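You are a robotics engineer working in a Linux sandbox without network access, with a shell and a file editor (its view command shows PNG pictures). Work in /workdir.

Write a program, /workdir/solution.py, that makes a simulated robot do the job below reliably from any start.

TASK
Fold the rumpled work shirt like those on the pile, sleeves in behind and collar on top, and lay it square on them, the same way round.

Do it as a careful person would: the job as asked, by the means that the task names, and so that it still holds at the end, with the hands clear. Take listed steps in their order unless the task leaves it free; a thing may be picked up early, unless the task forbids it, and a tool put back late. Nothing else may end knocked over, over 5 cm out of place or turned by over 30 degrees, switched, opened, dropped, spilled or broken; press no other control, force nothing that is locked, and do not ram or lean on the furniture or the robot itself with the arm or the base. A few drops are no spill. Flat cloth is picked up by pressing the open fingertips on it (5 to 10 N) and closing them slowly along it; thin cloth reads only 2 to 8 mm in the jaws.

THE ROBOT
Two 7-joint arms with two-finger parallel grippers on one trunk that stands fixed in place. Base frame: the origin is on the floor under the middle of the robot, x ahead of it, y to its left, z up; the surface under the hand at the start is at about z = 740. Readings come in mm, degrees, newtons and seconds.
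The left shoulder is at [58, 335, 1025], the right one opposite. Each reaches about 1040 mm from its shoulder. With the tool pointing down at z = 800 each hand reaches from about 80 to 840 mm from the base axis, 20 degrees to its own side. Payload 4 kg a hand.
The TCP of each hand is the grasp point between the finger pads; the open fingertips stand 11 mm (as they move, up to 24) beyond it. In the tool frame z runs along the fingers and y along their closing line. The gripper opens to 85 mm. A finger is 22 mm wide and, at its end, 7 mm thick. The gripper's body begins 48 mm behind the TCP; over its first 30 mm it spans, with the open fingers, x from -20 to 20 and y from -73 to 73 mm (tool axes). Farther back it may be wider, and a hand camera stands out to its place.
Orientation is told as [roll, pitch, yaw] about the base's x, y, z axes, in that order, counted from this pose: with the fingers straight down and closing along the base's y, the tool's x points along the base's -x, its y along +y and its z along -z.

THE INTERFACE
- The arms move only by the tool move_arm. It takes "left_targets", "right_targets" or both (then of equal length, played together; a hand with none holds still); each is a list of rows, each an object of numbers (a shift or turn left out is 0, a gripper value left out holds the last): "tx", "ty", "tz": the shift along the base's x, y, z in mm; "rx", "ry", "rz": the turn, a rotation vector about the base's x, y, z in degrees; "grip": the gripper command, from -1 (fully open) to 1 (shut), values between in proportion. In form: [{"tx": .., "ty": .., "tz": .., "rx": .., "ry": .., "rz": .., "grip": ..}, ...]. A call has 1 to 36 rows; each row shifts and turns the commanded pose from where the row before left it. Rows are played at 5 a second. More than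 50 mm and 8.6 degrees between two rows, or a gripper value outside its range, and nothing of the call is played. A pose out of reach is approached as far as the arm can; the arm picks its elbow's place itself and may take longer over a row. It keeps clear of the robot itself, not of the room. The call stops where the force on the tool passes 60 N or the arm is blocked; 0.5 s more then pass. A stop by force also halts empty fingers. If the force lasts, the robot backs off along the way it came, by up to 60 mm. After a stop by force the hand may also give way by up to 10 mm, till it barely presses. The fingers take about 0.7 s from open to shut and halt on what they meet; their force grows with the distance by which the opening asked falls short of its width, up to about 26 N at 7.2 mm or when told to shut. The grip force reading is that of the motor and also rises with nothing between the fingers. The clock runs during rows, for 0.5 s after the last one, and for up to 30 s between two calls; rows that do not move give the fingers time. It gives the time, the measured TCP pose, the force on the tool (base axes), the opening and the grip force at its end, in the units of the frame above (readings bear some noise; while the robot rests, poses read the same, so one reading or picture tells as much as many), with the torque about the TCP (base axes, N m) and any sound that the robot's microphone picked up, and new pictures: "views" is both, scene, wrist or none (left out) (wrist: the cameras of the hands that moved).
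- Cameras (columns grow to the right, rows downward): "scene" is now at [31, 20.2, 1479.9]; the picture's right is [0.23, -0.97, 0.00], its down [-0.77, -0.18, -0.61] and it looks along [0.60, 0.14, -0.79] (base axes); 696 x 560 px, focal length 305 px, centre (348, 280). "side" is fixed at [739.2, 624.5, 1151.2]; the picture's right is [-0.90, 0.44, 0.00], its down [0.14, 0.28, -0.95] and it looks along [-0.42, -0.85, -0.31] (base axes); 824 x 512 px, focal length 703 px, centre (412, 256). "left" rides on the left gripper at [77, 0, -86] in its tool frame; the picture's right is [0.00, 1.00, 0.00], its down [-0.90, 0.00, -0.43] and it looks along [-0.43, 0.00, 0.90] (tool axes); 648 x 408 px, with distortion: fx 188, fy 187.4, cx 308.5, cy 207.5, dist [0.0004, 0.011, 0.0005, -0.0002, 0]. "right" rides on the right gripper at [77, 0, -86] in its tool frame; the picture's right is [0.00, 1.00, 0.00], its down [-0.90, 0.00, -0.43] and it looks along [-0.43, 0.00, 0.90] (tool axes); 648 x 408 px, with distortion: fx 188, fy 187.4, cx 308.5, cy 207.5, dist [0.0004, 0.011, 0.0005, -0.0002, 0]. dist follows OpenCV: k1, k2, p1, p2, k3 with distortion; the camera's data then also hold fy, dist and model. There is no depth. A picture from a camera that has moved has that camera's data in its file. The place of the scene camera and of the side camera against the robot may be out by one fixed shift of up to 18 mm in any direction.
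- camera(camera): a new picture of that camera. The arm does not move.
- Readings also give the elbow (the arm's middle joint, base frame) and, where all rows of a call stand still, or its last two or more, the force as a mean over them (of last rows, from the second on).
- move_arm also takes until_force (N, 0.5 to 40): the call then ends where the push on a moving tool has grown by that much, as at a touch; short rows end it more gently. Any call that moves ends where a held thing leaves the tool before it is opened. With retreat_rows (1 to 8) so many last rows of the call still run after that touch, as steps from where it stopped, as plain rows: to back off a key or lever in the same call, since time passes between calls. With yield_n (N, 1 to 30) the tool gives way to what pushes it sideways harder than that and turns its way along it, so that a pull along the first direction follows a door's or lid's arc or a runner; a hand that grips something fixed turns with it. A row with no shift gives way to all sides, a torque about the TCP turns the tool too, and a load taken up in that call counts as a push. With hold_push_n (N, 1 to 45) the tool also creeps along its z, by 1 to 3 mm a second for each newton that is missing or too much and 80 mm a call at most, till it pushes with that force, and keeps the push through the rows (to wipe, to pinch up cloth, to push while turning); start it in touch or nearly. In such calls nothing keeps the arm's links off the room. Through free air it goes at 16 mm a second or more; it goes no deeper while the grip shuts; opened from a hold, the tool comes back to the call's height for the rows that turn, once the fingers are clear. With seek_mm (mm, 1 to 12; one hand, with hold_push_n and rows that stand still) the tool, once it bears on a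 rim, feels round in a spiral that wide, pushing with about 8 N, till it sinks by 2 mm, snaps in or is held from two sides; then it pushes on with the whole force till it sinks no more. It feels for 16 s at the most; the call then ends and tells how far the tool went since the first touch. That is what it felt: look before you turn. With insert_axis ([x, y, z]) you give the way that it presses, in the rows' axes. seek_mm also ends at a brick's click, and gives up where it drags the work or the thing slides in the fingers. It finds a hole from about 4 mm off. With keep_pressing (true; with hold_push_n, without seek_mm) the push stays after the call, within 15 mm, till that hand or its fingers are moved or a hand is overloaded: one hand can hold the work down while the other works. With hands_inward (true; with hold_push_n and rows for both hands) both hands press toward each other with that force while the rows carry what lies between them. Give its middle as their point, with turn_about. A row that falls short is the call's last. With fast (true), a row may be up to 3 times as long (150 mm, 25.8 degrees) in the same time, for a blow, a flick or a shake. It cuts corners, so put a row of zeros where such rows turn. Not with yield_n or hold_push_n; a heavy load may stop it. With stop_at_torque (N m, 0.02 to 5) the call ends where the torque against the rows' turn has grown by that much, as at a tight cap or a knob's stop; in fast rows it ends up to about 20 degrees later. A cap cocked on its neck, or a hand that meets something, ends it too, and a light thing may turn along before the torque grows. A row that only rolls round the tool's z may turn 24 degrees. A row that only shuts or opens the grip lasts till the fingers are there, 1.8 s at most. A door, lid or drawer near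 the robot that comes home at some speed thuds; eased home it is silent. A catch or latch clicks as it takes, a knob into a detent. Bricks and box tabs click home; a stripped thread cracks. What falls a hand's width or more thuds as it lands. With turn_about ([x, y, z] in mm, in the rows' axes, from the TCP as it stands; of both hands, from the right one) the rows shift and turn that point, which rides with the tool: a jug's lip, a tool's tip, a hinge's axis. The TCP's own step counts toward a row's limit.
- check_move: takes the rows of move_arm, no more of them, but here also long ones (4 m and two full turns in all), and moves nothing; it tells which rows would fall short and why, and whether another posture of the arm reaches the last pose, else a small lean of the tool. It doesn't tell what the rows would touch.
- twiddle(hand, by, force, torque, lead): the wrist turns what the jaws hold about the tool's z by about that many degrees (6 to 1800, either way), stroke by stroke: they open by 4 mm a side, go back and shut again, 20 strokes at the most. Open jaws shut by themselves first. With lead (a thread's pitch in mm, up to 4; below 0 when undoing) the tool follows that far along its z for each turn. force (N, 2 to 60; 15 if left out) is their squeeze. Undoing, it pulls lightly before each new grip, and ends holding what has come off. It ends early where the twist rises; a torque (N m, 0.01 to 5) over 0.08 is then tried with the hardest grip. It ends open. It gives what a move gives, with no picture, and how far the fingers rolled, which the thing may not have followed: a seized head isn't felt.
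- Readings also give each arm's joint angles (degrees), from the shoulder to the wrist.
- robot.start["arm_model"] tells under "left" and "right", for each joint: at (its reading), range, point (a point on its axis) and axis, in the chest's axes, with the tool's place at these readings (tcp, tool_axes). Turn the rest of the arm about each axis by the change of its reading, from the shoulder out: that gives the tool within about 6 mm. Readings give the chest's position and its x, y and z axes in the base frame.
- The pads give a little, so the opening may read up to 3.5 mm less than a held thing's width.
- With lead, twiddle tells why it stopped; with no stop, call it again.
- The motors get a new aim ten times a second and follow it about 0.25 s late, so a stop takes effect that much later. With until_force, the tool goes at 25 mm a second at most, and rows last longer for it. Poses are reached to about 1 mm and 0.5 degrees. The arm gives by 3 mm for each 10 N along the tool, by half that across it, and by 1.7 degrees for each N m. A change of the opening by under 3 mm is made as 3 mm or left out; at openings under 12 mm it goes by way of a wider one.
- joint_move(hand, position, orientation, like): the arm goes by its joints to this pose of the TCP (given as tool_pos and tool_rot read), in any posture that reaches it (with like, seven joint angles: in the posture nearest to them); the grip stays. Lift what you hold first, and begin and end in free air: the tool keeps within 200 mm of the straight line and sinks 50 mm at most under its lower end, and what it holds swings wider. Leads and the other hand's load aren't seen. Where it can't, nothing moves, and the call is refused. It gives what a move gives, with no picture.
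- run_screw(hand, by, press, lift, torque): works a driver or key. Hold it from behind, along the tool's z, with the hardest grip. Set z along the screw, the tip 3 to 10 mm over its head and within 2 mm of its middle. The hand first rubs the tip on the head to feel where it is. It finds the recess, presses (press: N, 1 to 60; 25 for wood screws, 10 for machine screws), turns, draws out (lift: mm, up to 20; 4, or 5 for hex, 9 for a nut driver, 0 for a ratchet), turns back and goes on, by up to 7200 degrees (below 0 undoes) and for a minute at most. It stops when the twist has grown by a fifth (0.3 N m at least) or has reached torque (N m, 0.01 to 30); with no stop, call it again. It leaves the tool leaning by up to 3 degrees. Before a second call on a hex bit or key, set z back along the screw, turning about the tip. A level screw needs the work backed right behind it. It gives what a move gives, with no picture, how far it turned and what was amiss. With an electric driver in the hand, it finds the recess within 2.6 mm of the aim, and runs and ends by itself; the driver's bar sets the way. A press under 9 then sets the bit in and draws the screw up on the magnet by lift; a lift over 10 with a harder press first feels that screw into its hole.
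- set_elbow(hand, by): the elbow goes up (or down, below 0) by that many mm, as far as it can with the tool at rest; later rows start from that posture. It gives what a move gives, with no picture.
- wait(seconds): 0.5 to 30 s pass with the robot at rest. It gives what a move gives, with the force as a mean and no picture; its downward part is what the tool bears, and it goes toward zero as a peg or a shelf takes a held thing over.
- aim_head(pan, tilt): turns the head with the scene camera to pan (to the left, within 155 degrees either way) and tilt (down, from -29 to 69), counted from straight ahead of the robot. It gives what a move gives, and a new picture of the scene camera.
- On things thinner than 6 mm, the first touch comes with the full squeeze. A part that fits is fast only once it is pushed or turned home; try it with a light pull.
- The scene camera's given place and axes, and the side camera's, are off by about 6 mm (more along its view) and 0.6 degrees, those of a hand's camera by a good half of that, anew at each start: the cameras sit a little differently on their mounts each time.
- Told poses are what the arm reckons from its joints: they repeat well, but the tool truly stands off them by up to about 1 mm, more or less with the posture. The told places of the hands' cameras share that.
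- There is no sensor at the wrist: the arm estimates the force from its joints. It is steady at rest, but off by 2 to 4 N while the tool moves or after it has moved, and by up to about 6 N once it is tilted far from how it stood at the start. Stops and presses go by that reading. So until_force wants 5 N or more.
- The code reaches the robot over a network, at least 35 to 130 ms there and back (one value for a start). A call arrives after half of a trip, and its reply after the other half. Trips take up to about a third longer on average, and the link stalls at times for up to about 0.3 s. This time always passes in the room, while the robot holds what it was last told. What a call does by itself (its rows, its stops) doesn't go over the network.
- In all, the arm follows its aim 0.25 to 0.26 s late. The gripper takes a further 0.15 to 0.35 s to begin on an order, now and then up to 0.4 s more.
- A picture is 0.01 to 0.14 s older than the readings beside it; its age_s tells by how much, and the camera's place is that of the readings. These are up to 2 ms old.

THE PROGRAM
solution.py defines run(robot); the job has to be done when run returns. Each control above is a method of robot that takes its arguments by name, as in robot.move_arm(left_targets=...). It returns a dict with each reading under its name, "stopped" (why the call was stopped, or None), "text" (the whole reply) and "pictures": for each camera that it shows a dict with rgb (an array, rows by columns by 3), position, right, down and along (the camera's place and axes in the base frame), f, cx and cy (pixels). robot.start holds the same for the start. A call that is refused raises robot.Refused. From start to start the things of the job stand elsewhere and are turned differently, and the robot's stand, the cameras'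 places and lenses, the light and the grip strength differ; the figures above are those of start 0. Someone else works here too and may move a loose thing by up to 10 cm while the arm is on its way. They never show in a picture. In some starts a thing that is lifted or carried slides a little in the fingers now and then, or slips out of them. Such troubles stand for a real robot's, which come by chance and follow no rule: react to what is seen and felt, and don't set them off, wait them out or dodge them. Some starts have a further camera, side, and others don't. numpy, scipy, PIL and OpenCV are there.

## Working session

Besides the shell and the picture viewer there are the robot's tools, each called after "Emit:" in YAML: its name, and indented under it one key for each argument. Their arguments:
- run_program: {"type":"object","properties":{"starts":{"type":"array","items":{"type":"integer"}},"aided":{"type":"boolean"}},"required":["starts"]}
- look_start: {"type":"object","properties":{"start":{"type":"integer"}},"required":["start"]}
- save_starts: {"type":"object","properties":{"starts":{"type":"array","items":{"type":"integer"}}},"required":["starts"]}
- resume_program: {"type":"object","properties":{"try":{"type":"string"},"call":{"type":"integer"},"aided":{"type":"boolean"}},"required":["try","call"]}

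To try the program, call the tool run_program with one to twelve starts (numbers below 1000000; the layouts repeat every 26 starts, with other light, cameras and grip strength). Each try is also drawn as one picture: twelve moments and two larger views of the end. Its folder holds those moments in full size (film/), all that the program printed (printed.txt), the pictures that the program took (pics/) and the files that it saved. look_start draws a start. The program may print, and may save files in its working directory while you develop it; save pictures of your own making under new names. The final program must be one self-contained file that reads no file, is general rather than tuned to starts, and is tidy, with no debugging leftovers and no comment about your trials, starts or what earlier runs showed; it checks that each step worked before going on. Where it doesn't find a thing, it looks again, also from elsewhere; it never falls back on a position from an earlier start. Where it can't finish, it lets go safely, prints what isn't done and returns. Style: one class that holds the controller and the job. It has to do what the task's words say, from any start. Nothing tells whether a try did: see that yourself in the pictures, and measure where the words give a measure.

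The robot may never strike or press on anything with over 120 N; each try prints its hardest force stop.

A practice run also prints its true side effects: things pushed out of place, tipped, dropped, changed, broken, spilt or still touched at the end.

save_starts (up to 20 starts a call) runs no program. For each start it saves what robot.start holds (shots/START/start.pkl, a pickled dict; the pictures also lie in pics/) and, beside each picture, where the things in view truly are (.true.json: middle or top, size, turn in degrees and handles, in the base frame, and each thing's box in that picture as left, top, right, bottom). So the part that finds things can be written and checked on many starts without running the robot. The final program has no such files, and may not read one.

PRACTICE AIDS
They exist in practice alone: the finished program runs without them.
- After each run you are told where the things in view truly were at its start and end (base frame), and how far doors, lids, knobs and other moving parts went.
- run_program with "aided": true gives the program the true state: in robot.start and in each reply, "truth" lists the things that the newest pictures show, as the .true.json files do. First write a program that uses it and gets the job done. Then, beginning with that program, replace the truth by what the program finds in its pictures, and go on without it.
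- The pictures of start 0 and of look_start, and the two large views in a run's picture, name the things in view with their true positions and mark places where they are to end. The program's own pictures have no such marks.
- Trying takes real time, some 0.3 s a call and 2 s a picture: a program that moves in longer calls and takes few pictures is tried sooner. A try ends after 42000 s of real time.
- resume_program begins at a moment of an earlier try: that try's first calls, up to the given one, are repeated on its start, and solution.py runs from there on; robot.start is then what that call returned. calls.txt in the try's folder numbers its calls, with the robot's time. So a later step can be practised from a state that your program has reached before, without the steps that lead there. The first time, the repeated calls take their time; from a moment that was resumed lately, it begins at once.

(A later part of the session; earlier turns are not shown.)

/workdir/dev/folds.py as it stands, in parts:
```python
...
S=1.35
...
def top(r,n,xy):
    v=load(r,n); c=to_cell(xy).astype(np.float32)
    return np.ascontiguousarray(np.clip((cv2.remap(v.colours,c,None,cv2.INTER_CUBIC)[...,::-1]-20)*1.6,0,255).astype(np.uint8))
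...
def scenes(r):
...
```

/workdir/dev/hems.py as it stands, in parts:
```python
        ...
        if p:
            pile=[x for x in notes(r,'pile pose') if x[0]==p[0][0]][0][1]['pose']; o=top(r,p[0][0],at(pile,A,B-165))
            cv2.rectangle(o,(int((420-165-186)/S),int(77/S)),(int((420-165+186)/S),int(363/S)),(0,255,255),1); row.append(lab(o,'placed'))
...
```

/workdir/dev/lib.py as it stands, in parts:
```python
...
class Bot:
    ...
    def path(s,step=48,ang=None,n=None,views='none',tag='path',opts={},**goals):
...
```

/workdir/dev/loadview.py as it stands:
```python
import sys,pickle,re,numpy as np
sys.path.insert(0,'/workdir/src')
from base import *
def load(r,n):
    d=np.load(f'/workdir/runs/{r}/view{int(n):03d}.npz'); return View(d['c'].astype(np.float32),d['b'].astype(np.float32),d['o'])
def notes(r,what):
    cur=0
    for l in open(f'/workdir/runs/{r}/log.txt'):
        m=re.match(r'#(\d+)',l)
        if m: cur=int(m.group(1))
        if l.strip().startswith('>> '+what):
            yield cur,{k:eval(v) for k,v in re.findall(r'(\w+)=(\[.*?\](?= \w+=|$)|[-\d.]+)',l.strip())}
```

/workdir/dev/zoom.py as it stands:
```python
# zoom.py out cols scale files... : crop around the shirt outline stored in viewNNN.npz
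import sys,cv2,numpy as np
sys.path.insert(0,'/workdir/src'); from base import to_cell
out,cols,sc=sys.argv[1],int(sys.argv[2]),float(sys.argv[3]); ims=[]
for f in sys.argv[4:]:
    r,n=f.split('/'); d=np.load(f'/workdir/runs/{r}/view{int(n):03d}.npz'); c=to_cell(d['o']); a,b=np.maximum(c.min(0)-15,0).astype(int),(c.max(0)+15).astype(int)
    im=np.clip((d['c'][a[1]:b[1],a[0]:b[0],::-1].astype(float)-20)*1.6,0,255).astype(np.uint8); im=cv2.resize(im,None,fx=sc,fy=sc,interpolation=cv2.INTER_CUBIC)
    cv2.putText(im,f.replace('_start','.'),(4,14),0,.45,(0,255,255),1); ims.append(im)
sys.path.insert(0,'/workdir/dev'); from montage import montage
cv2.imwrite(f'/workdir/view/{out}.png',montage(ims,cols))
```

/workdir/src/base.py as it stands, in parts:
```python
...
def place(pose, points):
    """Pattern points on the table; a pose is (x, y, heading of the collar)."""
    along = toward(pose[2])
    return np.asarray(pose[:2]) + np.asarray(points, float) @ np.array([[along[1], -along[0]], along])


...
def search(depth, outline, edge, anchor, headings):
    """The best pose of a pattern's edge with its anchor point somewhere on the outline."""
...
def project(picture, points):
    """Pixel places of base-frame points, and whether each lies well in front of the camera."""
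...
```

Emit:
run_program:
  starts: [53,34,37,47,64,58]
  aided: true

```text
start 53: the program ran to its end; ended at 453 s after 183 calls; force stops 0; side effects: ws pile was pushed out of place; ws shirt is still touched; picture: runs/023_start53/film.png
truly, at the start (base frame, mm): rumpled work shirt middle [549.0, 19.0, 785.0], its own corners (two of the hem, then the upper outer ends) [[551.0, 31.0, 795.0], [464.0, 8.0, 741.0], [527.0, 34.0, 741.0], [551.0, -106.0, 741.0]], the middle of its top edge [545.0, -19.0, 744.0], 13% lying open; boxed cell middle [568.0, 405.0, 750.0], turned 5.0 degrees
truly, at the end (base frame, mm): rumpled work shirt middle [601.0, 115.0, 956.0], its own corners (two of the hem, then the upper outer ends) [[651.0, 135.0, 789.0], [521.0, 133.0, 804.0], [473.0, 126.0, 890.0], [703.0, 92.0, 863.0]], the middle of its top edge [585.0, 89.0, 777.0], 7% lying open
truly, parts that move: brown accessory box lid flap turns from 90 (shut) to 0 (open) degrees: 0 at the start, 0 to 0 on the way, 0 at the end; brown accessory box left lid wing turns from 90 (shut) to 0 (open) degrees: 0 at the start, 0 to 0 on the way, 0 at the end; brown accessory box lid turns from 90 (shut) to 0 (open) degrees: 0 at the start, 0 to 0 on the way, 0 at the end; brown accessory box left back ear turns from 90 (shut) to 0 (open) degrees: 0 at the start, 0 to 0 on the way, 0 at the end; brown accessory box right lid wing turns from 90 (shut) to 0 (open) degrees: 0 at the start, 0 to 0 on the way, 0 at the end

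start 34: the program ran to its end; ended at 454 s after 172 calls; force stops 0; side effects: none; picture: runs/023_start34/film.png
truly, at the start (base frame, mm): rumpled work shirt middle [490.0, -54.0, 785.0], its own corners (two of the hem, then the upper outer ends) [[494.0, -43.0, 795.0], [404.0, -45.0, 741.0], [471.0, -35.0, 741.0], [463.0, -176.0, 741.0]], the middle of its top edge [477.0, -90.0, 744.0], 13% lying open; boxed cell middle [468.0, 405.0, 750.0], turned 5.0 degrees
truly, at the end (base frame, mm): rumpled work shirt middle [518.0, -707.0, 792.0], its own corners (two of the hem, then the upper outer ends) [[618.0, -604.0, 785.0], [676.0, -778.0, 786.0], [612.0, -764.0, 800.0], [582.0, -593.0, 798.0]], the middle of its top edge [699.0, -645.0, 781.0], 31% lying open; folded work shirt middle [527.0, -711.0, 769.0], turned -73.0 degrees; folded work shirt middle [531.0, -712.0, 749.0], turned -75.0 degrees; boxed cell middle [468.0, 405.0, 750.0], turned 5.0 degrees; brown accessory box lid flap middle [433.0, 528.0, 741.0], turned to 0.0 degrees (shut 90.0, open 0.0)
truly, parts that move: brown accessory box lid flap turns from 90 (shut) to 0 (open) degrees: 0 at the start, 0 to 0 on the way, 0 at the end; brown accessory box left lid wing turns from 90 (shut) to 0 (open) degrees: 0 at the start, 0 to 0 on the way, 0 at the end; brown accessory box lid turns from 90 (shut) to 0 (open) degrees: 0 at the start, 0 to 0 on the way, 0 at the end; brown accessory box left back ear turns from 90 (shut) to 0 (open) degrees: 0 at the start, 0 to 0 on the way, 0 at the end; brown accessory box right lid wing turns from 90 (shut) to 0 (open) degrees: 0 at the start, 0 to 0 on the way, 0 at the end

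start 37: the program ran to its end; ended at 410 s after 154 calls; force stops 0; side effects: ws shirt is still touched; picture: runs/023_start37/film.png
truly, at the start (base frame, mm): rumpled work shirt middle [477.0, 70.0, 785.0], its own corners (two of the hem, then the upper outer ends) [[478.0, 82.0, 795.0], [392.0, 54.0, 741.0], [454.0, 83.0, 741.0], [486.0, -55.0, 741.0]], the middle of its top edge [475.0, 32.0, 744.0], 13% lying open; boxed cell middle [468.0, 455.0, 750.0], turned 5.0 degrees; folded work shirt middle [457.0, -483.0, 769.0], turned -80.0 degrees
truly, at the end (base frame, mm): rumpled work shirt middle [570.0, 46.0, 744.0], its own corners (two of the hem, then the upper outer ends) [[426.0, -333.0, 742.0], [802.0, -269.0, 745.0], [778.0, 265.0, 752.0], [266.0, 154.0, 746.0]], the middle of its top edge [530.0, 350.0, 742.0], 88% lying open; boxed cell middle [468.0, 455.0, 750.0], turned 5.0 degrees; folded work shirt middle [457.0, -483.0, 769.0], turned -80.0 degrees; folded work shirt middle [462.0, -482.0, 749.0], turned -83.0 degrees
truly, parts that move: brown accessory box lid flap turns from 90 (shut) to 0 (open) degrees: 0 at the start, 0 to 0 on the way, 0 at the end; brown accessory box left lid wing turns from 90 (shut) to 0 (open) degrees: 0 at the start, 0 to 0 on the way, 0 at the end; brown accessory box lid turns from 90 (shut) to 0 (open) degrees: 0 at the start, 0 to 0 on the way, 0 at the end; brown accessory box left back ear turns from 90 (shut) to 0 (open) degrees: 0 at the start, 0 to 0 on the way, 0 at the end

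start 47: the program ran to its end; ended at 432 s after 171 calls; force stops 0; side effects: ws shirt is still touched; picture: runs/023_start47/film.png
truly, at the start (base frame, mm): rumpled work shirt middle [516.0, -131.0, 785.0], its own corners (two of the hem, then the upper outer ends) [[520.0, -120.0, 795.0], [429.0, -126.0, 741.0], [496.0, -113.0, 741.0], [494.0, -254.0, 741.0]], the middle of its top edge [504.0, -168.0, 744.0], 13% lying open; folded work shirt middle [626.0, -584.0, 769.0], turned -75.0 degrees; folded work shirt middle [630.0, -588.0, 749.0], turned -78.0 degrees; boxed cell middle [518.0, 355.0, 750.0], turned 5.0 degrees; brown accessory box lid flap middle [483.0, 478.0, 741.0], turned to 0.0 degrees (shut 90.0, open 0.0)
truly, at the end (base frame, mm): rumpled work shirt middle [643.0, 1.0, 748.0], its own corners (two of the hem, then the upper outer ends) [[776.0, -400.0, 742.0], [479.0, -180.0, 742.0], [713.0, 323.0, 741.0], [366.0, -40.0, 776.0]], the middle of its top edge [586.0, 262.0, 742.0], 57% lying open; folded work shirt middle [626.0, -584.0, 769.0], turned -75.0 degrees; boxed cell middle [518.0, 355.0, 750.0], turned 5.0 degrees; folded work shirt middle [630.0, -588.0, 749.0], turned -78.0 degrees
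truly, parts that move: brown accessory box lid flap turns from 90 (shut) to 0 (open) degrees: 0 at the start, 0 to 0 on the way, 0 at the end; brown accessory box left lid wing turns from 90 (shut) to 0 (open) degrees: 0 at the start, 0 to 0 on the way, 0 at the end; brown accessory box lid turns from 90 (shut) to 0 (open) degrees: 0 at the start, 0 to 0 on the way, 0 at the end; brown accessory box left back ear turns from 90 (shut) to 0 (open) degrees: 0 at the start, 0 to 0 on the way, 0 at the end

start 64: the program ran to its end; ended at 446 s after 195 calls; force stops 0; side effects: ws shirt is still touched; picture: runs/023_start64/film.png
truly, at the start (base frame, mm): rumpled work shirt middle [556.0, -23.0, 785.0], its own corners (two of the hem, then the upper outer ends) [[554.0, -11.0, 795.0], [478.0, -61.0, 741.0], [530.0, -17.0, 741.0], [597.0, -141.0, 741.0]], the middle of its top edge [564.0, -61.0, 744.0], 13% lying open; boxed cell middle [618.0, 455.0, 750.0], turned 5.0 degrees
truly, at the end (base frame, mm): rumpled work shirt middle [541.0, 471.0, 807.0], its own corners (two of the hem, then the upper outer ends) [[610.0, 538.0, 797.0], [575.0, 420.0, 758.0], [524.0, 407.0, 741.0], [588.0, 467.0, 761.0]], the middle of its top edge [583.0, 411.0, 751.0], 11% lying open; boxed cell middle [618.0, 455.0, 750.0], turned 5.0 degrees; brown accessory box lid flap middle [583.0, 578.0, 741.0], turned to -0.0 degrees (shut 90.0, open 0.0); brown accessory box lid middle [583.0, 674.0, 741.0], turned to 0.0 degrees (shut 90.0, open 0.0); brown accessory box right lid wing middle [472.0, 671.0, 741.0], turned to 0.0 degrees (shut 90.0, open 0.0); brown accessory box left lid wing middle [694.0, 671.0, 741.0], turned to 0.0 degrees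 (shut 90.0, open 0.0); brown accessory box back wall middle [583.0, 775.0, 741.0], turned to -0.0 degrees (shut 90.0, open 0.0); brown accessory box right back ear middle [462.0, 776.0, 741.0], turned to -0.0 degrees (shut 90.0, open 0.0); brown accessory box left back ear middle [704.0, 776.0, 741.0], turned to -0.0 degrees (shut 90.0, open 0.0); brown accessory box middle [583.0, 882.0, 742.0], turned 180.0 degrees; brown accessory box right side middle [462.0, 882.0, 741.0], turned to -0.0 degrees (shut 90.0, open 0.0); brown accessory box left side middle [704.0, 882.0, 741.0], turned to -0.0 degrees (shut 90.0, open 0.0)
truly, parts that move: brown accessory box lid flap turns from 90 (shut) to 0 (open) degrees: 0 at the start, 0 to 0 on the way, -0 at the end; brown accessory box right lid wing turns from 90 (shut) to 0 (open) degrees: 0 at the start, 0 to 0 on the way, 0 at the end; brown accessory box lid turns from 90 (shut) to 0 (open) degrees: 0 at the start, 0 to 0 on the way, 0 at the end; brown accessory box left lid wing turns from 90 (shut) to 0 (open) degrees: 0 at the start, 0 to 0 on the way, 0 at the end; brown accessory box left back ear turns from 90 (shut) to 0 (open) degrees: 0 at the start, 0 to 0 on the way, -0 at the end; brown accessory box back wall turns from 90 (shut) to 0 (open) degrees: -0 at the start, -0 to -0 on the way, -0 at the end; brown accessory box right back ear turns from 90 (shut) to 0 (open) degrees: 0 at the start, 0 to 0 on the way, -0 at the end; brown accessory box right side turns from 90 (shut) to 0 (open) degrees: -0 at the start, -0 to -0 on the way, -0 at the end

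start 58: the program ran to its end; ended at 470 s after 190 calls; force stops 0; side effects: ws shirt is still touched; picture: runs/023_start58/film.png
truly, at the start (base frame, mm): rumpled work shirt middle [520.0, -155.0, 785.0], its own corners (two of the hem, then the upper outer ends) [[517.0, -143.0, 795.0], [443.0, -194.0, 741.0], [494.0, -149.0, 741.0], [563.0, -272.0, 741.0]], the middle of its top edge [529.0, -192.0, 744.0], 13% lying open; boxed cell middle [518.0, 255.0, 750.0], turned 5.0 degrees
truly, at the end (base frame, mm): rumpled work shirt middle [576.0, -111.0, 751.0], its own corners (two of the hem, then the upper outer ends) [[813.0, -472.0, 753.0], [351.0, -468.0, 742.0], [248.0, 62.0, 721.0], [764.0, 78.0, 810.0]], the middle of its top edge [596.0, 187.0, 742.0], 92% lying open; boxed cell middle [518.0, 255.0, 750.0], turned 5.0 degrees; folded work shirt middle [574.0, -761.0, 769.0], turned -71.0 degrees; folded work shirt middle [578.0, -771.0, 749.0], turned -73.0 degrees
truly, parts that move: brown accessory box lid flap turns from 90 (shut) to 0 (open) degrees: 0 at the start, 0 to 0 on the way, 0 at the end; brown accessory box lid turns from 90 (shut) to 0 (open) degrees: 0 at the start, 0 to 0 on the way, 0 at the end; brown accessory box right lid wing turns from 90 (shut) to 0 (open) degrees: 0 at the start, 0 to 0 on the way, 0 at the end; brown accessory box left lid wing turns from 90 (shut) to 0 (open) degrees: 0 at the start, 0 to 0 on the way, 0 at the end; brown accessory box left back ear turns from 90 (shut) to 0 (open) degrees: 0 at the start, 0 to 0 on the way, 0 at the end; brown accessory box back wall turns from 90 (shut) to 0 (open) degrees: -0 at the start, -0 to -0 on the way, -0 at the end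; brown accessory box right back ear turns from 90 (shut) to 0 (open) degrees: 0 at the start, 0 to 0 on the way, 0 at the end
```

```bash
cd /workdir && cat > dev/sum.sh <<'E'
#!/bin/bash
for d in /workdir/runs/$1_start*; do echo "=== ${d##*/}"; python3 - $d/log.txt <<'P'
import sys,re
n=0;last=''
for l in open(sys.argv[1]):
    m=re.match(r'#(\d+) \[([\d.]+)\|(\d+)',l)
    if m: n=m.group(1); t=int(m.group(3))//60; continue
    l=l.strip().replace(', ',',').replace('>> ','')
    l=re.sub(r'(\d\d+)\.\d+',r'\1',l); l=re.sub(r'\.0\b','',l)
    if l.startswith('flat?'):
        g=dict(re.findall(r'(\w+)=(\[[^]]*\]|\S+)',l))
        if float(g['collar'])>9 or float(g['near'])<120: continue
    elif l.startswith('side '):
        if float(re.search(r'cost=(\S+)',l).group(1))>13.5: continue
    elif not re.match('PRINT|lay |tail|sides|package|placed|true|stack|returned|QUIT',l): continue
    if l!=last: print(f'{n}/{t}m',l[:280])
    last=l
P
done
E
dev/sum.sh 023
```

```text
=== 023_start34
40/12m tail y=-160 tail=[484,122] half=274
56/27m tail y=-160 tail=[480,-107] half=360
61/32m side sign=1 pose=[900,215,226] cost=3.1 expected=1 up=0
73/39m tail y=-160 tail=[345,-19] half=344
78/44m flat? pose=[792,-130,135] collar=1.4 length=496 skew=1.8 hem=42 near=214 far=-19 up=0 creases=0.031 excess=[-6.7,-77]
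78/44m side sign=-1 pose=[920,-180,143] cost=3.4 expected=1 up=0
83/46m lay held=[[-256,563],[-226,11]] span=550 fold=0 back=[165,148]
89/51m flat? pose=[644,-344,97] collar=1.5 length=655 skew=0.817 hem=0.784 near=245 far=213 up=1 creases=0.037 excess=[111,83]
95/54m lay held=[[-257,566],[-229,13]] span=562 fold=1 back=[165,148]
101/59m flat? pose=[568,-337,90] collar=1.6 length=655 skew=4.1 hem=1 near=239 far=144 up=0 creases=0.012 excess=[20,22]
105/62m lay held=[[-263,574],[-229,14]] span=567 fold=0 back=[185,170]
110/66m flat? pose=[634,-323,92] collar=1.4 length=651 skew=1.2 hem=1.2 near=230 far=198 up=1 creases=0.067 excess=[92,76]
114/67m lay held=[[-257,566],[-229,14]] span=562 fold=1 back=[185,170]
120/73m flat? pose=[567,-340,92] collar=1.2 length=649 skew=0.402 hem=4 near=224 far=138 up=0 creases=0.039 excess=[18,17]
127/79m sides held=[[-273,540],[-227,25]] stops=[52,42] pose=[567,-340,92] error=[16,14] edges=[[-128,132],[-135,140],[-135,147],[-139,147],[-135,152]] neck=[-0.3,648]
135/83m package pose=[553,-21,90] edges=[[-143,146],[-146,147],[-146,143],[-146,143],[-146,146],[-143,146],[-141,144]] ends=[[0.1,326],[-2.2,343],[-2.7,327],[2.8,338],[4.5,320]] neck=[-9.9,327]
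135/83m PRINT The folded shirt measures 290 by 346 mm.
151/88m stack pose=[553,-21,90] held=[[130,38],[-125,32]] hang=300
159/98m true corners=[[116,174],[-156,138],[-144,-161],[134,-164]] centre=[-6.2,-7.2] neck=[-10,184] own=[[-75,118],[108,123],[76,66],[-95,88]] top=38
159/98m placed edges=[[-152,141],[-155,138],[-164,139],[-158,143],[-148,139]] ends=[[-175,169],[-175,185],[-176,186],[-175,188],[-172,171]] print=[-27,14] slant=2.1 creases=0.021
159/98m PRINT On the pile it overhangs by 24 mm,and its print is 27 mm out of place.
166/98m true corners=[[116,174],[-156,138],[-144,-161],[134,-164]] centre=[-6.2,-7.2] neck=[-10,184] own=[[-75,118],[108,123],[76,66],[-95,88]] top=38
172/101m QUIT
=== 023_start37
42/12m tail y=-107 tail=[446,171] half=275
59/30m tail y=-107 tail=[365,-47] half=342
64/35m flat? pose=[934,-265,116] collar=6.5 length=658 skew=1.5 hem=10 near=222 far=-143 up=0 creases=0.091 excess=[-156,-247]
76/43m tail y=-107 tail=[439,16] half=342
81/47m flat? pose=[965,-260,121] collar=7.1 length=667 skew=3.2 hem=14 near=201 far=-148 up=0 creases=0.02 excess=[-110,-254]
95/58m tail y=-107 tail=[399,-37] half=342
101/62m flat? pose=[682,-287,91] collar=5.8 length=640 skew=23 hem=11 near=207 far=-0.081 up=0 creases=0.147 excess=[-115,-80]
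101/62m side sign=1 pose=[892,229,216] cost=4.6 expected=1 up=0
115/70m tail y=-107 tail=[369,-13] half=342
120/75m side sign=-1 pose=[963,-156,144] cost=7 expected=1 up=0
124/77m lay held=[[-251,558],[-229,53]] span=550 fold=0 back=[165,148]
142/90m tail y=-107 tail=[513,24] half=342
147/94m flat? pose=[920,-168,137] collar=1.6 length=672 skew=6.4 hem=5.7 near=250 far=-131 up=0 creases=0.01 excess=[148,-196]
147/94m side sign=-1 pose=[878,-156,137] cost=4.6 expected=1 up=0
152/97m lay held=[[-256,559],[-208,-2.9]] span=550 fold=0 back=[165,148]
154/101m QUIT
=== 023_start47
43/14m tail y=-200 tail=[576,12] half=308
62/30m tail y=-200 tail=[466,-90] half=343
67/34m side sign=-1 pose=[940,-359,104] cost=13 expected=1 up=0
82/45m tail y=-200 tail=[493,-105] half=343
87/49m flat? pose=[820,-162,139] collar=2.1 length=494 skew=5 hem=40 near=216 far=-43 up=0 creases=0.022 excess=[-16,-86]
87/49m side sign=-1 pose=[948,-211,146] cost=4.1 expected=1 up=0
93/50m lay held=[[-256,562],[-223,13]] span=550 fold=0 back=[165,148]
98/55m flat? pose=[990,-170,144] collar=5.3 length=673 skew=32 hem=5.8 near=240 far=-193 up=1 creases=0.061 excess=[64,-214]
112/63m tail y=-200 tail=[420,-111] half=343
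117/67m flat? pose=[967,-235,133] collar=1.9 length=613 skew=6.2 hem=4.1 near=258 far=-183 up=0 creases=0.021 excess=[85,-249]
117/67m side sign=-1 pose=[961,-269,133] cost=10 expected=1 up=0
123/69m lay held=[[-253,556],[-203,14]] span=550 fold=0 back=[165,148]
128/74m flat? pose=[816,-150,151] collar=7.9 length=588 skew=6.5 hem=25 near=194 far=66 up=1 creases=0.048 excess=[32,86]
141/81m tail y=-200 tail=[410,-99] half=343
146/84m flat? pose=[962,-236,130] collar=1.7 length=598 skew=5 hem=7.5 near=262 far=-173 up=0 creases=0.027 excess=[55,-246]
160/94m tail y=-200 tail=[473,-64] half=343
165/99m flat? pose=[549,-214,57] collar=9 length=591 skew=11 hem=5.3 near=247 far=66 up=0 creases=0.119 excess=[-130,54]
171/100m QUIT
=== 023_start53
40/14m tail y=-152 tail=[553,140] half=268
58/30m tail y=-152 tail=[559,-115] half=360
63/34m side sign=1 pose=[1017,222,227] cost=2.9 expected=1 up=0
76/44m tail y=-152 tail=[534,36] half=320
95/59m tail y=-152 tail=[524,36] half=320
101/65m flat? pose=[865,-92,138] collar=2.3 length=503 skew=8.2 hem=40 near=222 far=-46 up=1 creases=0.067 excess=[-25,-95]
101/65m side sign=-1 pose=[968,-133,145] cost=4.7 expected=1 up=1
107/66m lay held=[[-257,564],[-218,-9.9]] span=550 fold=0 back=[165,148]
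113/71m flat? pose=[610,-318,94] collar=0.996 length=645 skew=1.1 hem=4.3 near=224 far=231 up=0 creases=0.024 excess=[155,103]
119/72m lay held=[[-242,566],[-228,27]] span=562 fold=0 back=[165,148]
125/77m flat? pose=[663,-337,92] collar=0.995 length=659 skew=0.298 hem=2.5 near=241 far=219 up=1 creases=0.014 excess=[83,100]
131/78m lay held=[[-261,572],[-229,-0.8]] span=580 fold=1 back=[165,148]
138/83m flat? pose=[616,-318,90] collar=1.9 length=654 skew=3.2 hem=0.789 near=239 far=138 up=0 creases=0.028 excess=[10,10]
151/86m sides held=[[-270,569],[-228,12]] stops=[63,49] pose=[616,-318,90] error=[10,-2.6] edges=[[-113,128],[-122,132],[-133,132],[-135,134],[-138,137]] neck=[-8.1,652]
163/92m package pose=[609,13,90] edges=[[-134,133],[-134,135],[-132,135],[-137,136],[-145,138],[-139,140],[-131,137]] ends=[[-0.5,321],[-0.8,337],[-1.3,316],[2.1,328],[1.8,309]] neck=[-7.5,316]
163/92m PRINT The folded shirt measures 270 by 337 mm.
182/98m stack pose=[608,13,90] held=[[116,35],[-116,32]] hang=292
183/100m QUIT
=== 023_start58
43/13m tail y=-306 tail=[509,12] half=255
48/20m flat? pose=[588,-353,54] collar=8.9 length=578 skew=7.8 hem=5.2 near=176 far=30 up=0 creases=0.091 excess=[-147,14]
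48/20m side sign=1 pose=[910,180,251] cost=11 expected=0 up=0
62/30m tail y=-306 tail=[472,-233] half=360
67/34m flat? pose=[942,-330,141] collar=1.6 length=614 skew=5.2 hem=6.3 near=237 far=-178 up=1 creases=0.031 excess=[167,-239]
67/34m side sign=-1 pose=[960,-332,144] cost=5.1 expected=1 up=1
73/36m lay held=[[-255,561],[-238,12]] span=550 fold=0 back=[165,148]
79/41m flat? pose=[623,-465,92] collar=1 length=637 skew=2.8 hem=0.068 near=242 far=212 up=0 creases=0.01 excess=[101,84]
86/43m lay held=[[-263,567],[-229,9.7]] span=565 fold=0 back=[165,148]
92/47m flat? pose=[601,-486,90] collar=1.5 length=664 skew=2.2 hem=0.558 near=234 far=233 up=1 creases=0.02 excess=[101,106]
98/49m lay held=[[-267,577],[-229,7.1]] span=577 fold=1 back=[165,148]
104/53m flat? pose=[567,-487,93] collar=1.4 length=655 skew=3.3 hem=2.1 near=235 far=152 up=0 creases=0.006 excess=[35,29]
110/55m lay held=[[-261,576],[-228,18]] span=565 fold=0 back=[190,173]
115/59m flat? pose=[613,-492,95] collar=1.4 length=657 skew=0.226 hem=0.113 near=233 far=232 up=1 creases=0.038 excess=[109,106]
121/60m lay held=[[-260,569],[-229,9.1]] span=567 fold=1 back=[190,173]
127/65m flat? pose=[559,-474,90] collar=1.2 length=648 skew=0.45 hem=4.4 near=212 far=139 up=0 creases=0.035 excess=[15,19]
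137/68m sides held=[[-252,556],[-228,27]] stops=[72,40] pose=[559,-474,90] error=[37,7.7] edges=[[-120,135],[-129,147],[-142,151],[-162,145],[-132,149]] neck=[-1.4,648]
137/68m PRINT Attempt 1 did not work out: the near side is not folded straight.
146/69m flat? pose=[686,-484,101] collar=4.3 length=673 skew=11 hem=12 near=178 far=15 up=0 creases=0.1 excess=[-24,-86]
157/76m tail y=-306 tail=[510,-193] half=358
162/80m flat? pose=[705,-451,86] collar=5.4 length=649 skew=13 hem=22 near=126 far=77 up=0 creases=0.073 excess=[-62,-27]
176/88m tail y=-306 tail=[501,-199] half=360
181/92m flat? pose=[927,-293,145] collar=2.3 length=583 skew=0.454 hem=19 near=242 far=-166 up=1 creases=0.02 excess=[151,-224]
181/92m side sign=-1 pose=[976,-328,146] cost=5.2 expected=1 up=1
187/94m lay held=[[-252,559],[-221,0.4]] span=550 fold=0 back=[205,192]
190/100m QUIT
=== 023_start64
42/16m tail y=-102 tail=[544,264] half=231
47/23m flat? pose=[502,11,30] collar=8.2 length=539 skew=18 hem=3.7 near=179 far=97 up=0 creases=0.158 excess=[-145,167]
47/23m side sign=1 pose=[976,343,227] cost=12 expected=0 up=0
61/33m tail y=-102 tail=[650,16] half=355
67/38m flat? pose=[668,-235,78] collar=5.3 length=653 skew=24 hem=10 near=234 far=124 up=0 creases=0.026 excess=[-44,71]
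67/38m side sign=-1 pose=[1067,-135,146] cost=6.8 expected=1 up=0
74/39m lay held=[[-252,558],[-245,47]] span=550 fold=0 back=[165,148]
80/45m flat? pose=[678,-276,93] collar=0.962 length=649 skew=0.897 hem=2.5 near=235 far=233 up=1 creases=0.019 excess=[149,105]
86/46m lay held=[[-253,562],[-228,19]] span=562 fold=1 back=[165,148]
92/51m flat? pose=[678,-275,90] collar=0.831 length=661 skew=0.414 hem=0.243 near=238 far=132 up=0 creases=0 excess=[2.2,7.3]
103/56m sides held=[[-280,564],[-229,8.5]] stops=[62,52] pose=[678,-275,90] error=[9.7,11] edges=[[-129,120],[-139,125],[-148,126],[-143,123],[-130,121]] neck=[-9.5,658]
113/63m package pose=[663,4.5,88] edges=[[-138,138],[-137,137],[-135,136],[-134,133],[-133,132],[-130,131],[-127,130]] ends=[[-3.3,329],[-2.3,343],[-2.7,335],[3.1,347],[8,332]] neck=[-12,334]
113/63m PRINT The folded shirt measures 268 by 355 mm.
132/69m stack pose=[663,4.5,88] held=[[119,36],[-118,30]] hang=310
140/77m true corners=[[-124,165],[-139,-163],[131,-168],[170,152]] centre=[11,-4.4] neck=[17,181] own=[[-93,141],[148,137],[171,75],[-57,99]] top=36
140/77m placed edges=[[-144,136],[-138,149],[-136,161],[-138,166],[-145,170]] ends=[[-171,170],[-170,185],[-175,182],[-177,186],[-177,174]] print=[3.7,9.3] slant=-4.1 creases=0.006
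140/77m PRINT On the pile it overhangs by 31 mm,and its print is 5 mm out of place.
140/77m PRINT Attempt 1 did not work out: the shirt overhangs the pile.
149/78m true corners=[[-124,165],[-139,-163],[131,-168],[170,152]] centre=[11,-4.4] neck=[17,181] own=[[-93,141],[148,137],[171,75],[-57,99]] top=36
178/86m returned pose=[611,-596,-8.7] home=[620,-600,-10]
195/100m QUIT
```

```bash
cd /workdir && cat dev/hangs.py dev/stages.py; python dev/hangs.py 023_start34/0 023_start37/0 023_start47/0 023_start53/0 021_start11/0 021_start21/0
```

```text
# hangs.py RUN... : for each diagonal lay: view before (pinch marked), tail seen by the right camera (pinch marked), view after
import sys,json,cv2,re,glob,numpy as np
sys.path.insert(0,'/workdir/dev')
from folds import *
def crop(c,marks,y0,t,w=1000):
    im=np.clip((c[...,::-1].astype(float)-20)*1.6,0,255).astype(np.uint8).copy()
    for m,col in marks: cv2.circle(im,tuple(int(x) for x in to_cell(m[:2])),6,col,2)
    a=to_cell([930,y0+w/2]).astype(int); im=im[a[1]:a[1]+340,max(a[0],0):max(a[0],0)+w//2]; im=cv2.resize(im,None,fx=.75,fy=.75,interpolation=cv2.INTER_AREA); cv2.putText(im,t,(4,14),0,.45,(0,255,255),1); return im
ims=[]
for a in sys.argv[1:]:
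    r,_,sel=a.partition('/'); views=sorted(int(f[-7:-4]) for f in glob.glob(f'/workdir/runs/{r}/view*.npz')); sc=scenes(r); S=sorted(glob.glob(f'/workdir/runs/{r}/pics/*_scene.png'))[1:]; k=-1
    for l in open(f'/workdir/runs/{r}/log.txt'):
        if '>> ws' in l: mid=float(re.search(r'middle=(\S+)',l).group(1))
        m=re.match(r'#(\d+) \S+ (\S+?)\(.*L\[(.*?)\] w(\S+) t(\d+).*R\[(.*?)\] w(\S+) t(\d+)',l)
        if not m: continue
        n,who,L,R=int(m.group(1)),m.group(2),np.array(eval(m.group(3))),np.array(eval(m.group(6)))
        if who=='pinch<take': first=(n,L)
        if who=='pinch<pinch_tail': tail=(n,R)
        if who=='release<lay' and first[0]<locals().get('tail',(0,))[0]:
            k+=1
            if sel and str(k) not in sel: continue
            b=max(v for v in views if v<first[0]); aft=[v for v in views if v>n]
            c=[x for x in sc if first[0]<x<tail[0]]; f0,f1=S[sc[c[0]][0]],S[sc[c[-1]][0]]
            f=[g for g in sorted(glob.glob(f'/workdir/runs/{r}/pics/*_right.png')) if g>f1][0]; j=json.load(open(f[:-4]+'.json')); pic={q:np.array(j[q],float) for q in('position','right','down','along','dist')}; pic.update(f=j['f'],fy=j['fy'],cx=j['cx'],cy=j['cy'],rgb=cv2.imread(f)[...,::-1])
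            ims+=[crop(load(r,b).colours,[(first[1],(0,0,255))],mid,f'{r} {b}'),cv2.resize(cv2.imread(f0)[0:420,150:550],None,fx=.61,fy=.61,interpolation=cv2.INTER_AREA),crop(top_view([pic],744)[0],[(tail[1],(0,255,0))],mid,f'tail {tail[1][1]-min(mid-170,170):.0f}',800)]
            ims+=[crop(load(r,aft[0]).colours,[],mid,'after')] if aft else [ims[-1]]
H=max(i.shape[0] for i in ims); ims=[np.pad(i,((0,H-i.shape[0]),(0,4),(0,0))) for i in ims]
rows=[np.hstack(ims[i:i+4]) for i in range(0,len(ims),4)]; W=max(x.shape[1] for x in rows); rows=[np.pad(x,((0,3),(0,W-x.shape[1]),(0,0))) for x in rows]
if len(rows)>7:
    rows+=[rows[0]*0]*(len(rows)%2); h=len(rows)//2; out=np.hstack([np.vstack(rows[:h]),np.vstack(rows[h:])])
else: out=np.vstack(rows)
cv2.imwrite('/workdir/view/h.png',out)
# stages.py scale run... : flat, far fold, near fold, package, placed views (last of each) per run
import sys,re,subprocess
a=[]
for r in sys.argv[2:]:
    cur=0; st={}
    for l in open(f'/workdir/runs/{r}/log.txt'):
        m=re.match(r'#(\d+)',l)
        if m: cur=int(m.group(1))
        if '>> flat?' in l: flat=cur; k=0
        if '>> sides' in l:
            k+=1; st[k]=cur
            if k==1: st={0:flat,1:cur}
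        if '>> package' in l: st[3]=cur
        if '>> placed' in l: st[4]=cur
    if st: a+=[f'{r}/{st.get(i,st[max(st)])}' for i in range(5)]
subprocess.run(['python3','/workdir/dev/zoom.py','z','5',sys.argv[1]]+a)
```

View /workdir/view/h.png

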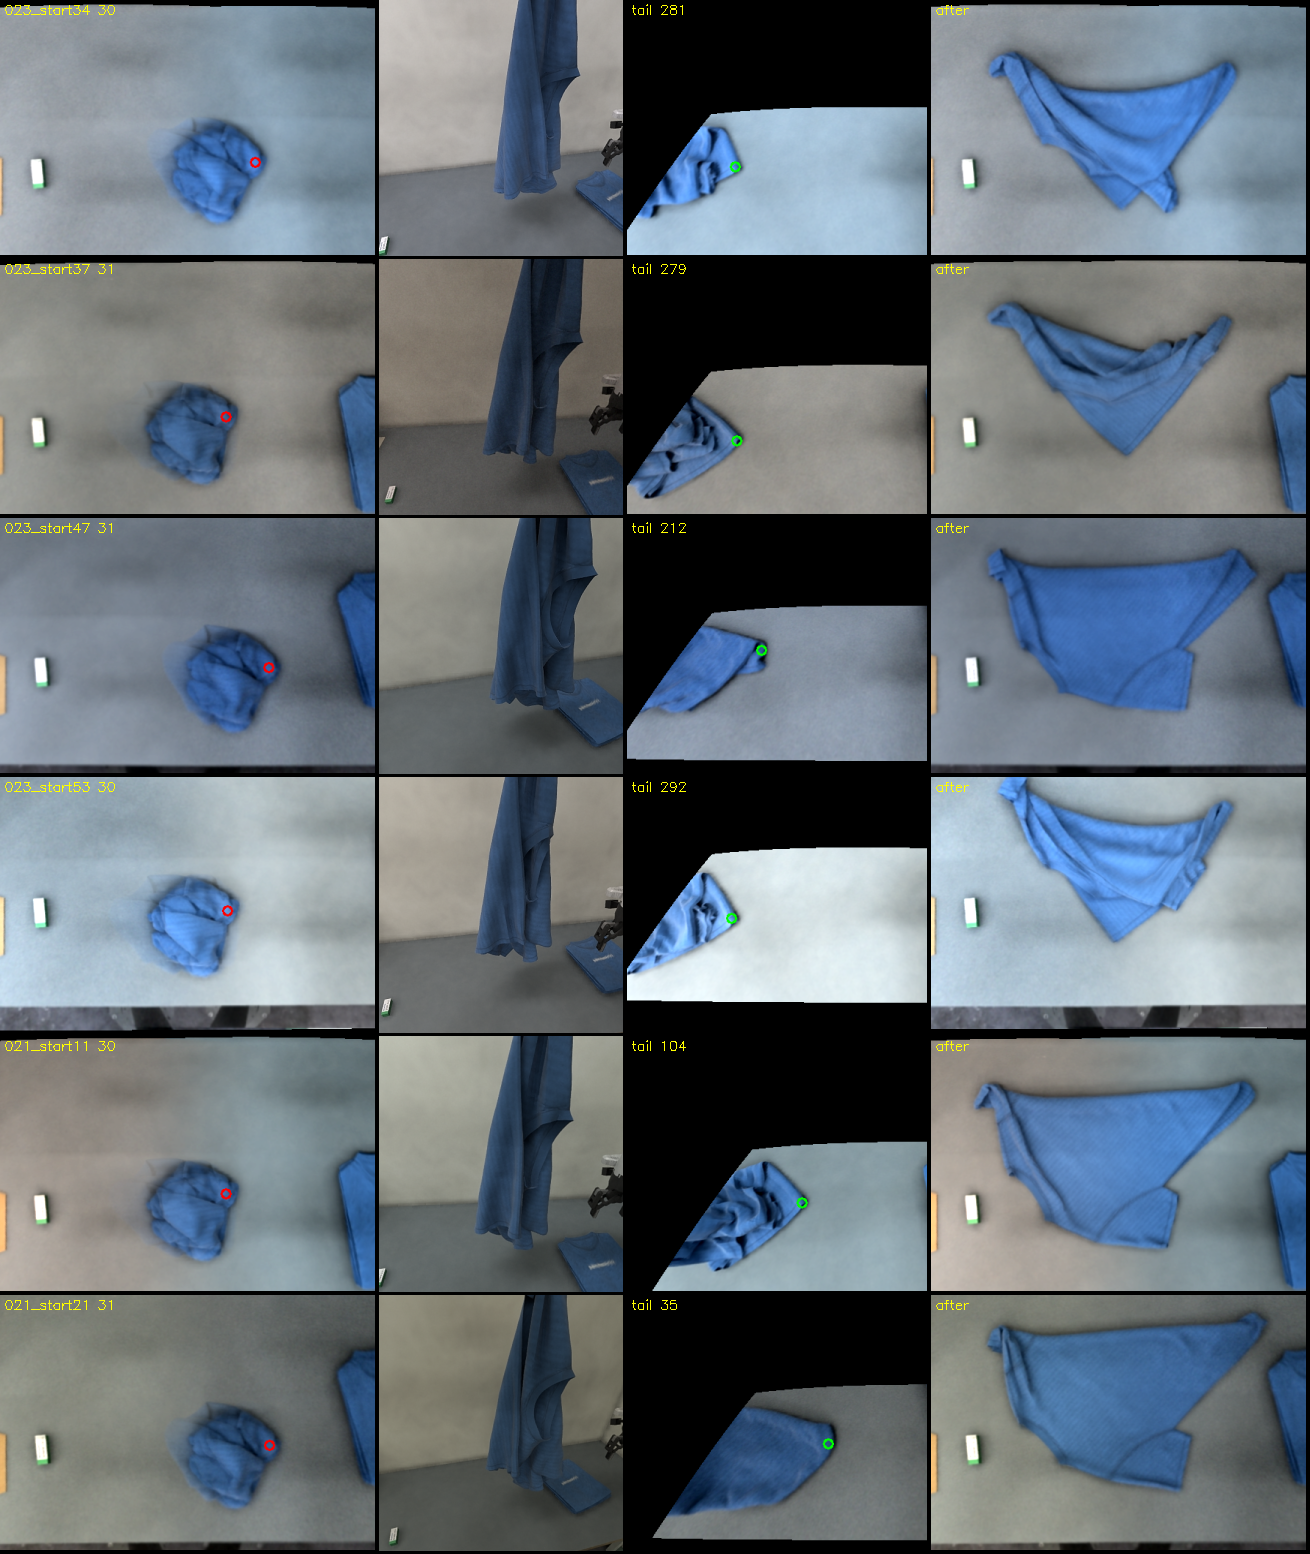

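```bash
cd /workdir && python dev/hangs.py 023_start37/12345 023_start47/12345 023_start53/1234
```

```text
(no output)
```

View /workdir/view/h.png

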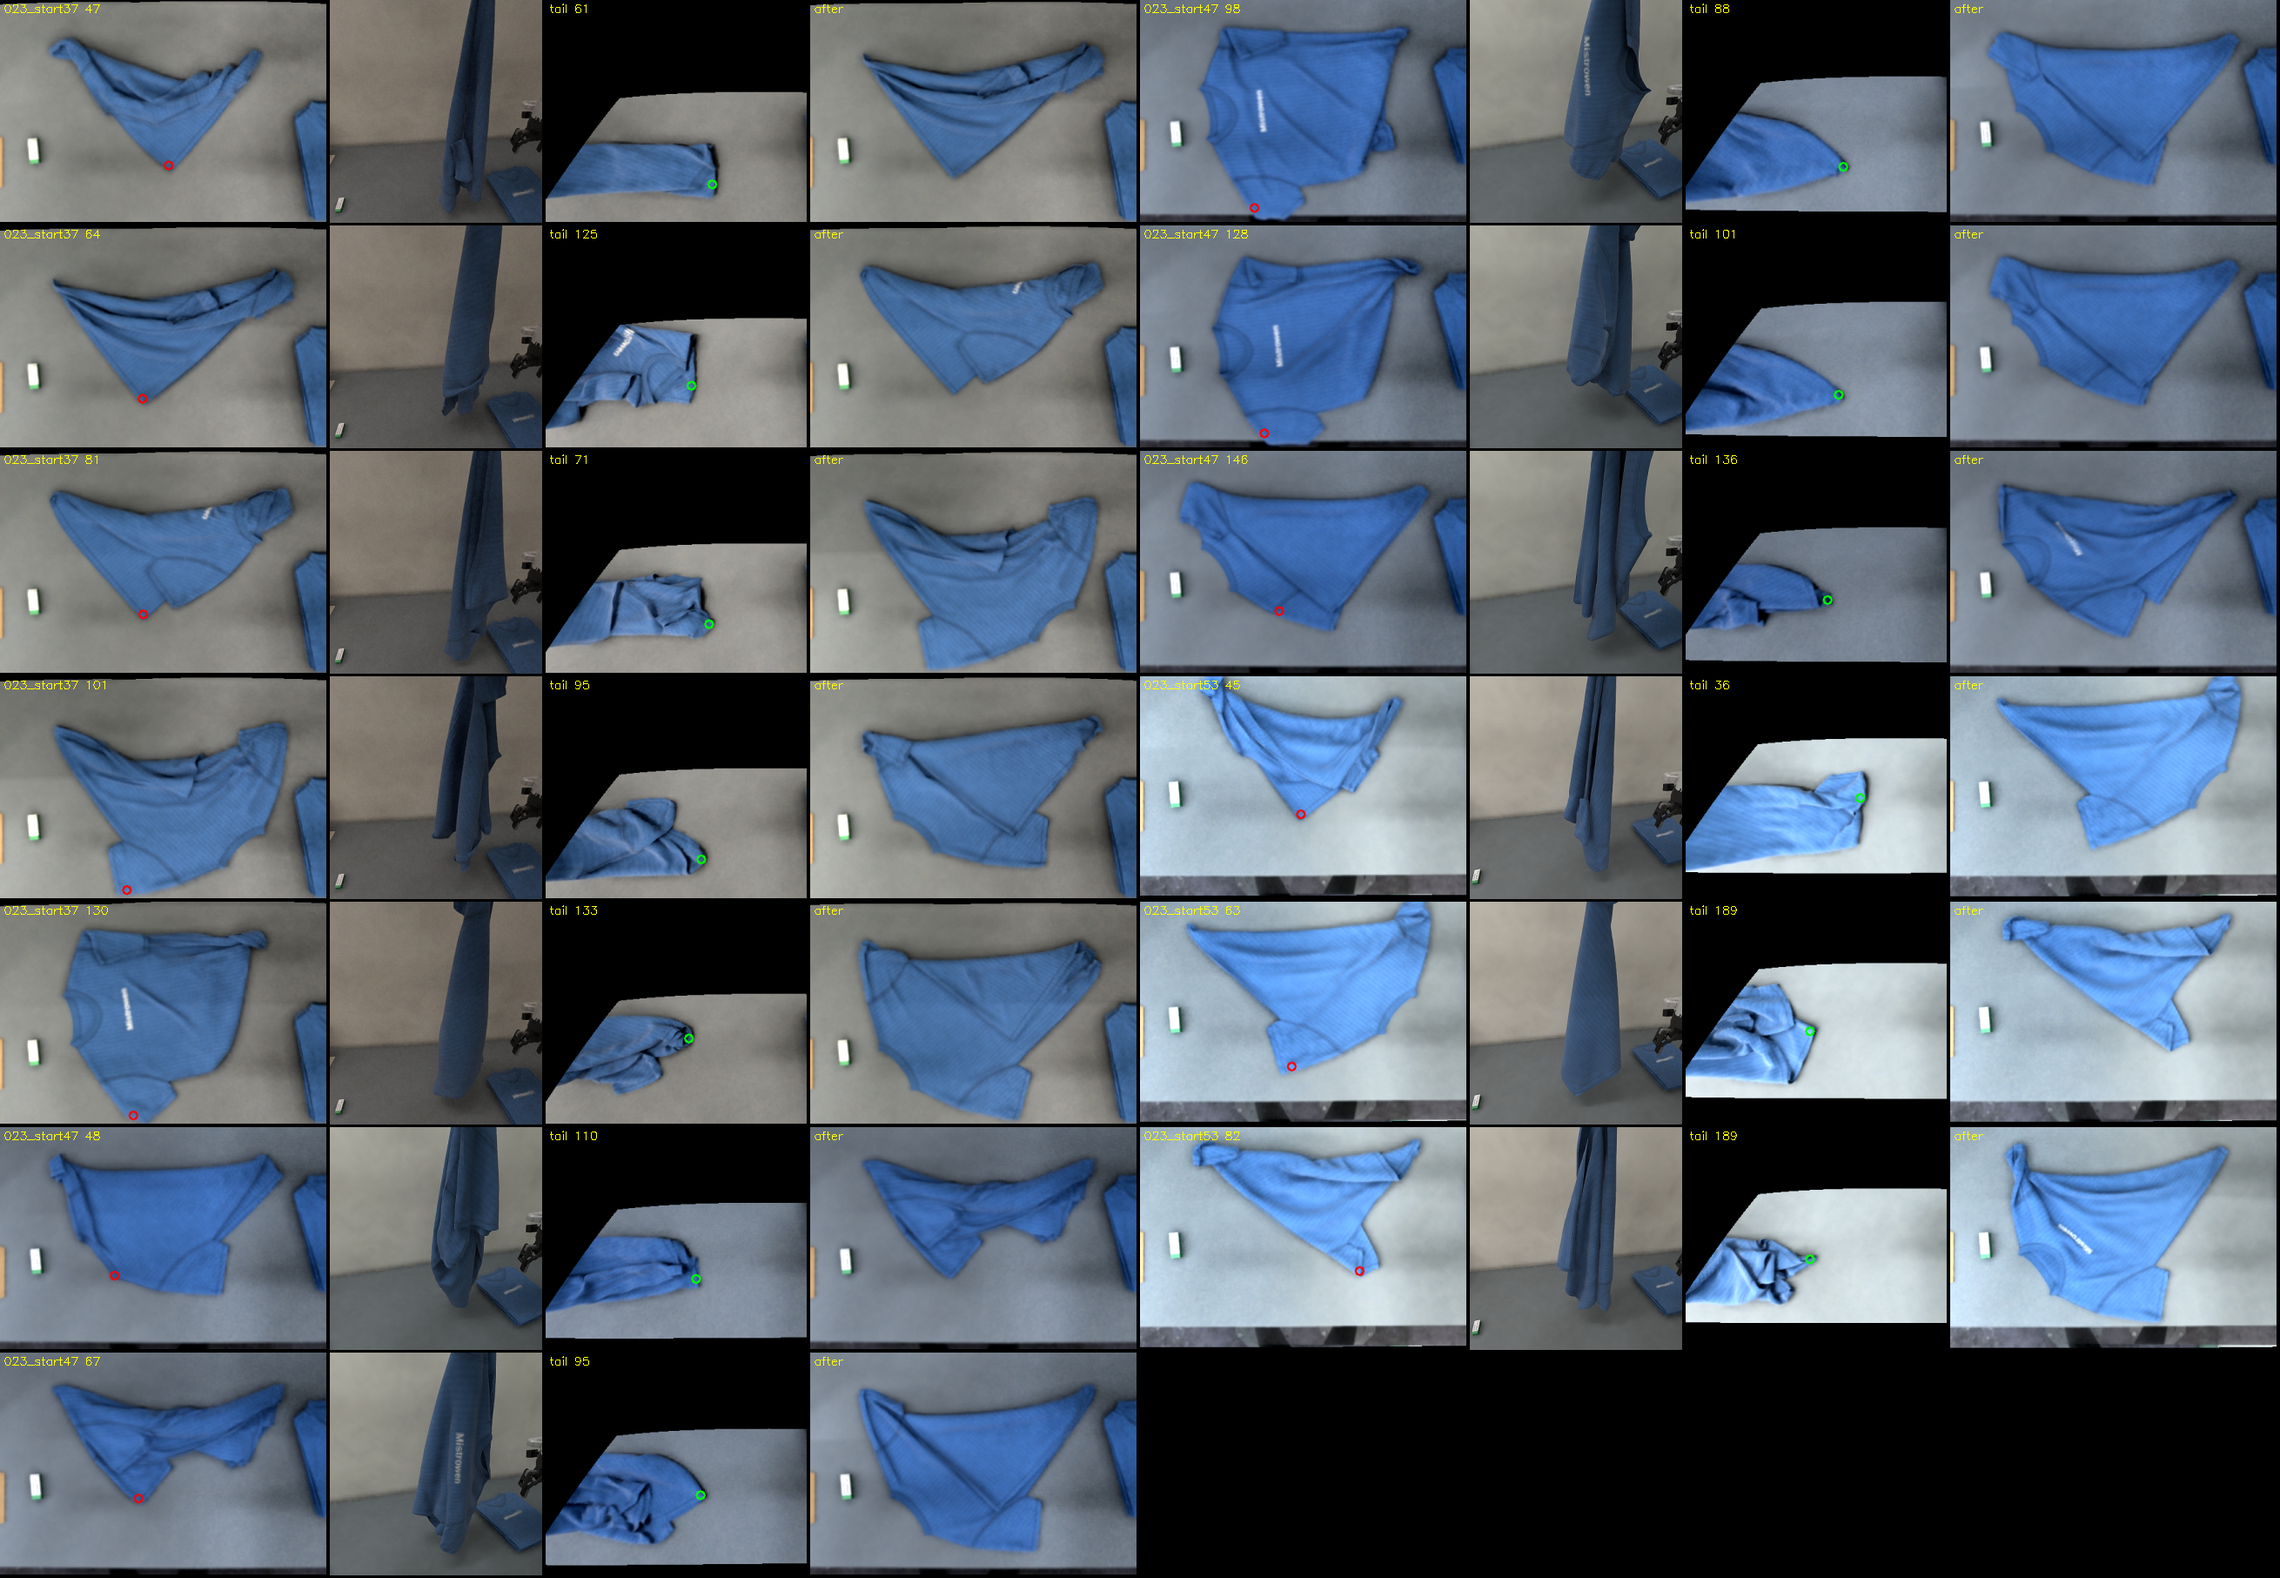

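```bash
cd /workdir && cat > dev/stk.py <<'E'
# stk.py RUN... : half folded, strip, package, scene pictures of the stack carry, placed
import sys; sys.path.insert(0,'/workdir/dev')
from folds import *
rows=[]
def tv(r,n,pose,a0,a1,w=200):
    A,B=np.meshgrid(np.arange(w,-w,-1.3),np.arange(a1,a0,-1.3),indexing='ij'); xy=place(np.array(pose),np.dstack([A,B]).reshape(-1,2)).reshape(A.shape+(2,))
    o=top(r,n,xy)
    for c in(143,0,-143): o[int((w-c)/1.3),::4]=(0,255,255)
    return o
for a in sys.argv[1:]:
    r,_,i=a.partition('/'); i=int(i or -1); sc=scenes(r); S=sorted(glob.glob(f'/workdir/runs/{r}/pics/*_scene.png'))[1:]
    n,k=list(notes(r,'stack'))[i]; ns,ks=[x for x in notes(r,'sides') if x[0]<n][-1]; npk,kp=[x for x in notes(r,'package') if x[0]<n][-1]
    ims=[tv(r,ns,ks['pose'],-20,680),tv(r,npk,kp['pose'],-20,380)]
    tips={int(m.group(1)):(np.array(eval(m.group(2)))+eval(m.group(3)))/2 for m in (re.match(r'#(\d+).*L\[(.*?)\].*R\[(.*?)\]',l) for l in open(f'/workdir/runs/{r}/log.txt')) if m}
    for c in [x for x in sc if x>n and sc[x][1]=='stack'][:2]:
        f=S[sc[c][0]]; j=json.load(open(f[:-4]+'.json')); pic={q:np.array(j[q],float) for q in('position','right','down','along')}; pic.update(f=j['f'],cx=j['cx'],cy=j['cy'])
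        u,v,_=project(pic,(tips[c]-[0,0,130])[None]); im=cv2.getRectSubPix(cv2.imread(f),(190,190),(float(u[0]),float(v[0]))); ims.append(cv2.resize(np.clip(im*1.4,0,255).astype(np.uint8),(308,308),interpolation=cv2.INTER_CUBIC))
    pl=[x for x in notes(r,'placed') if x[0]>n]
    if pl: pose=[x for x in notes(r,'pile pose') if x[0]<=pl[0][0]][-1][1]['pose']; ims.append(tv(r,pl[0][0],pose,-215,215))
    cv2.putText(ims[0],a,(4,14),0,.5,(0,255,255),1); rows.append(np.hstack([i[:307] for i in ims]))
W=max(x.shape[1] for x in rows); cv2.imwrite('/workdir/view/h.png',np.vstack([np.pad(x,((0,3),(0,W-x.shape[1]),(0,0))) for x in rows]))
E
python dev/stk.py 023_start64 023_start34 021_start21 021_start11 021_start18
```

```text
(no output)
```

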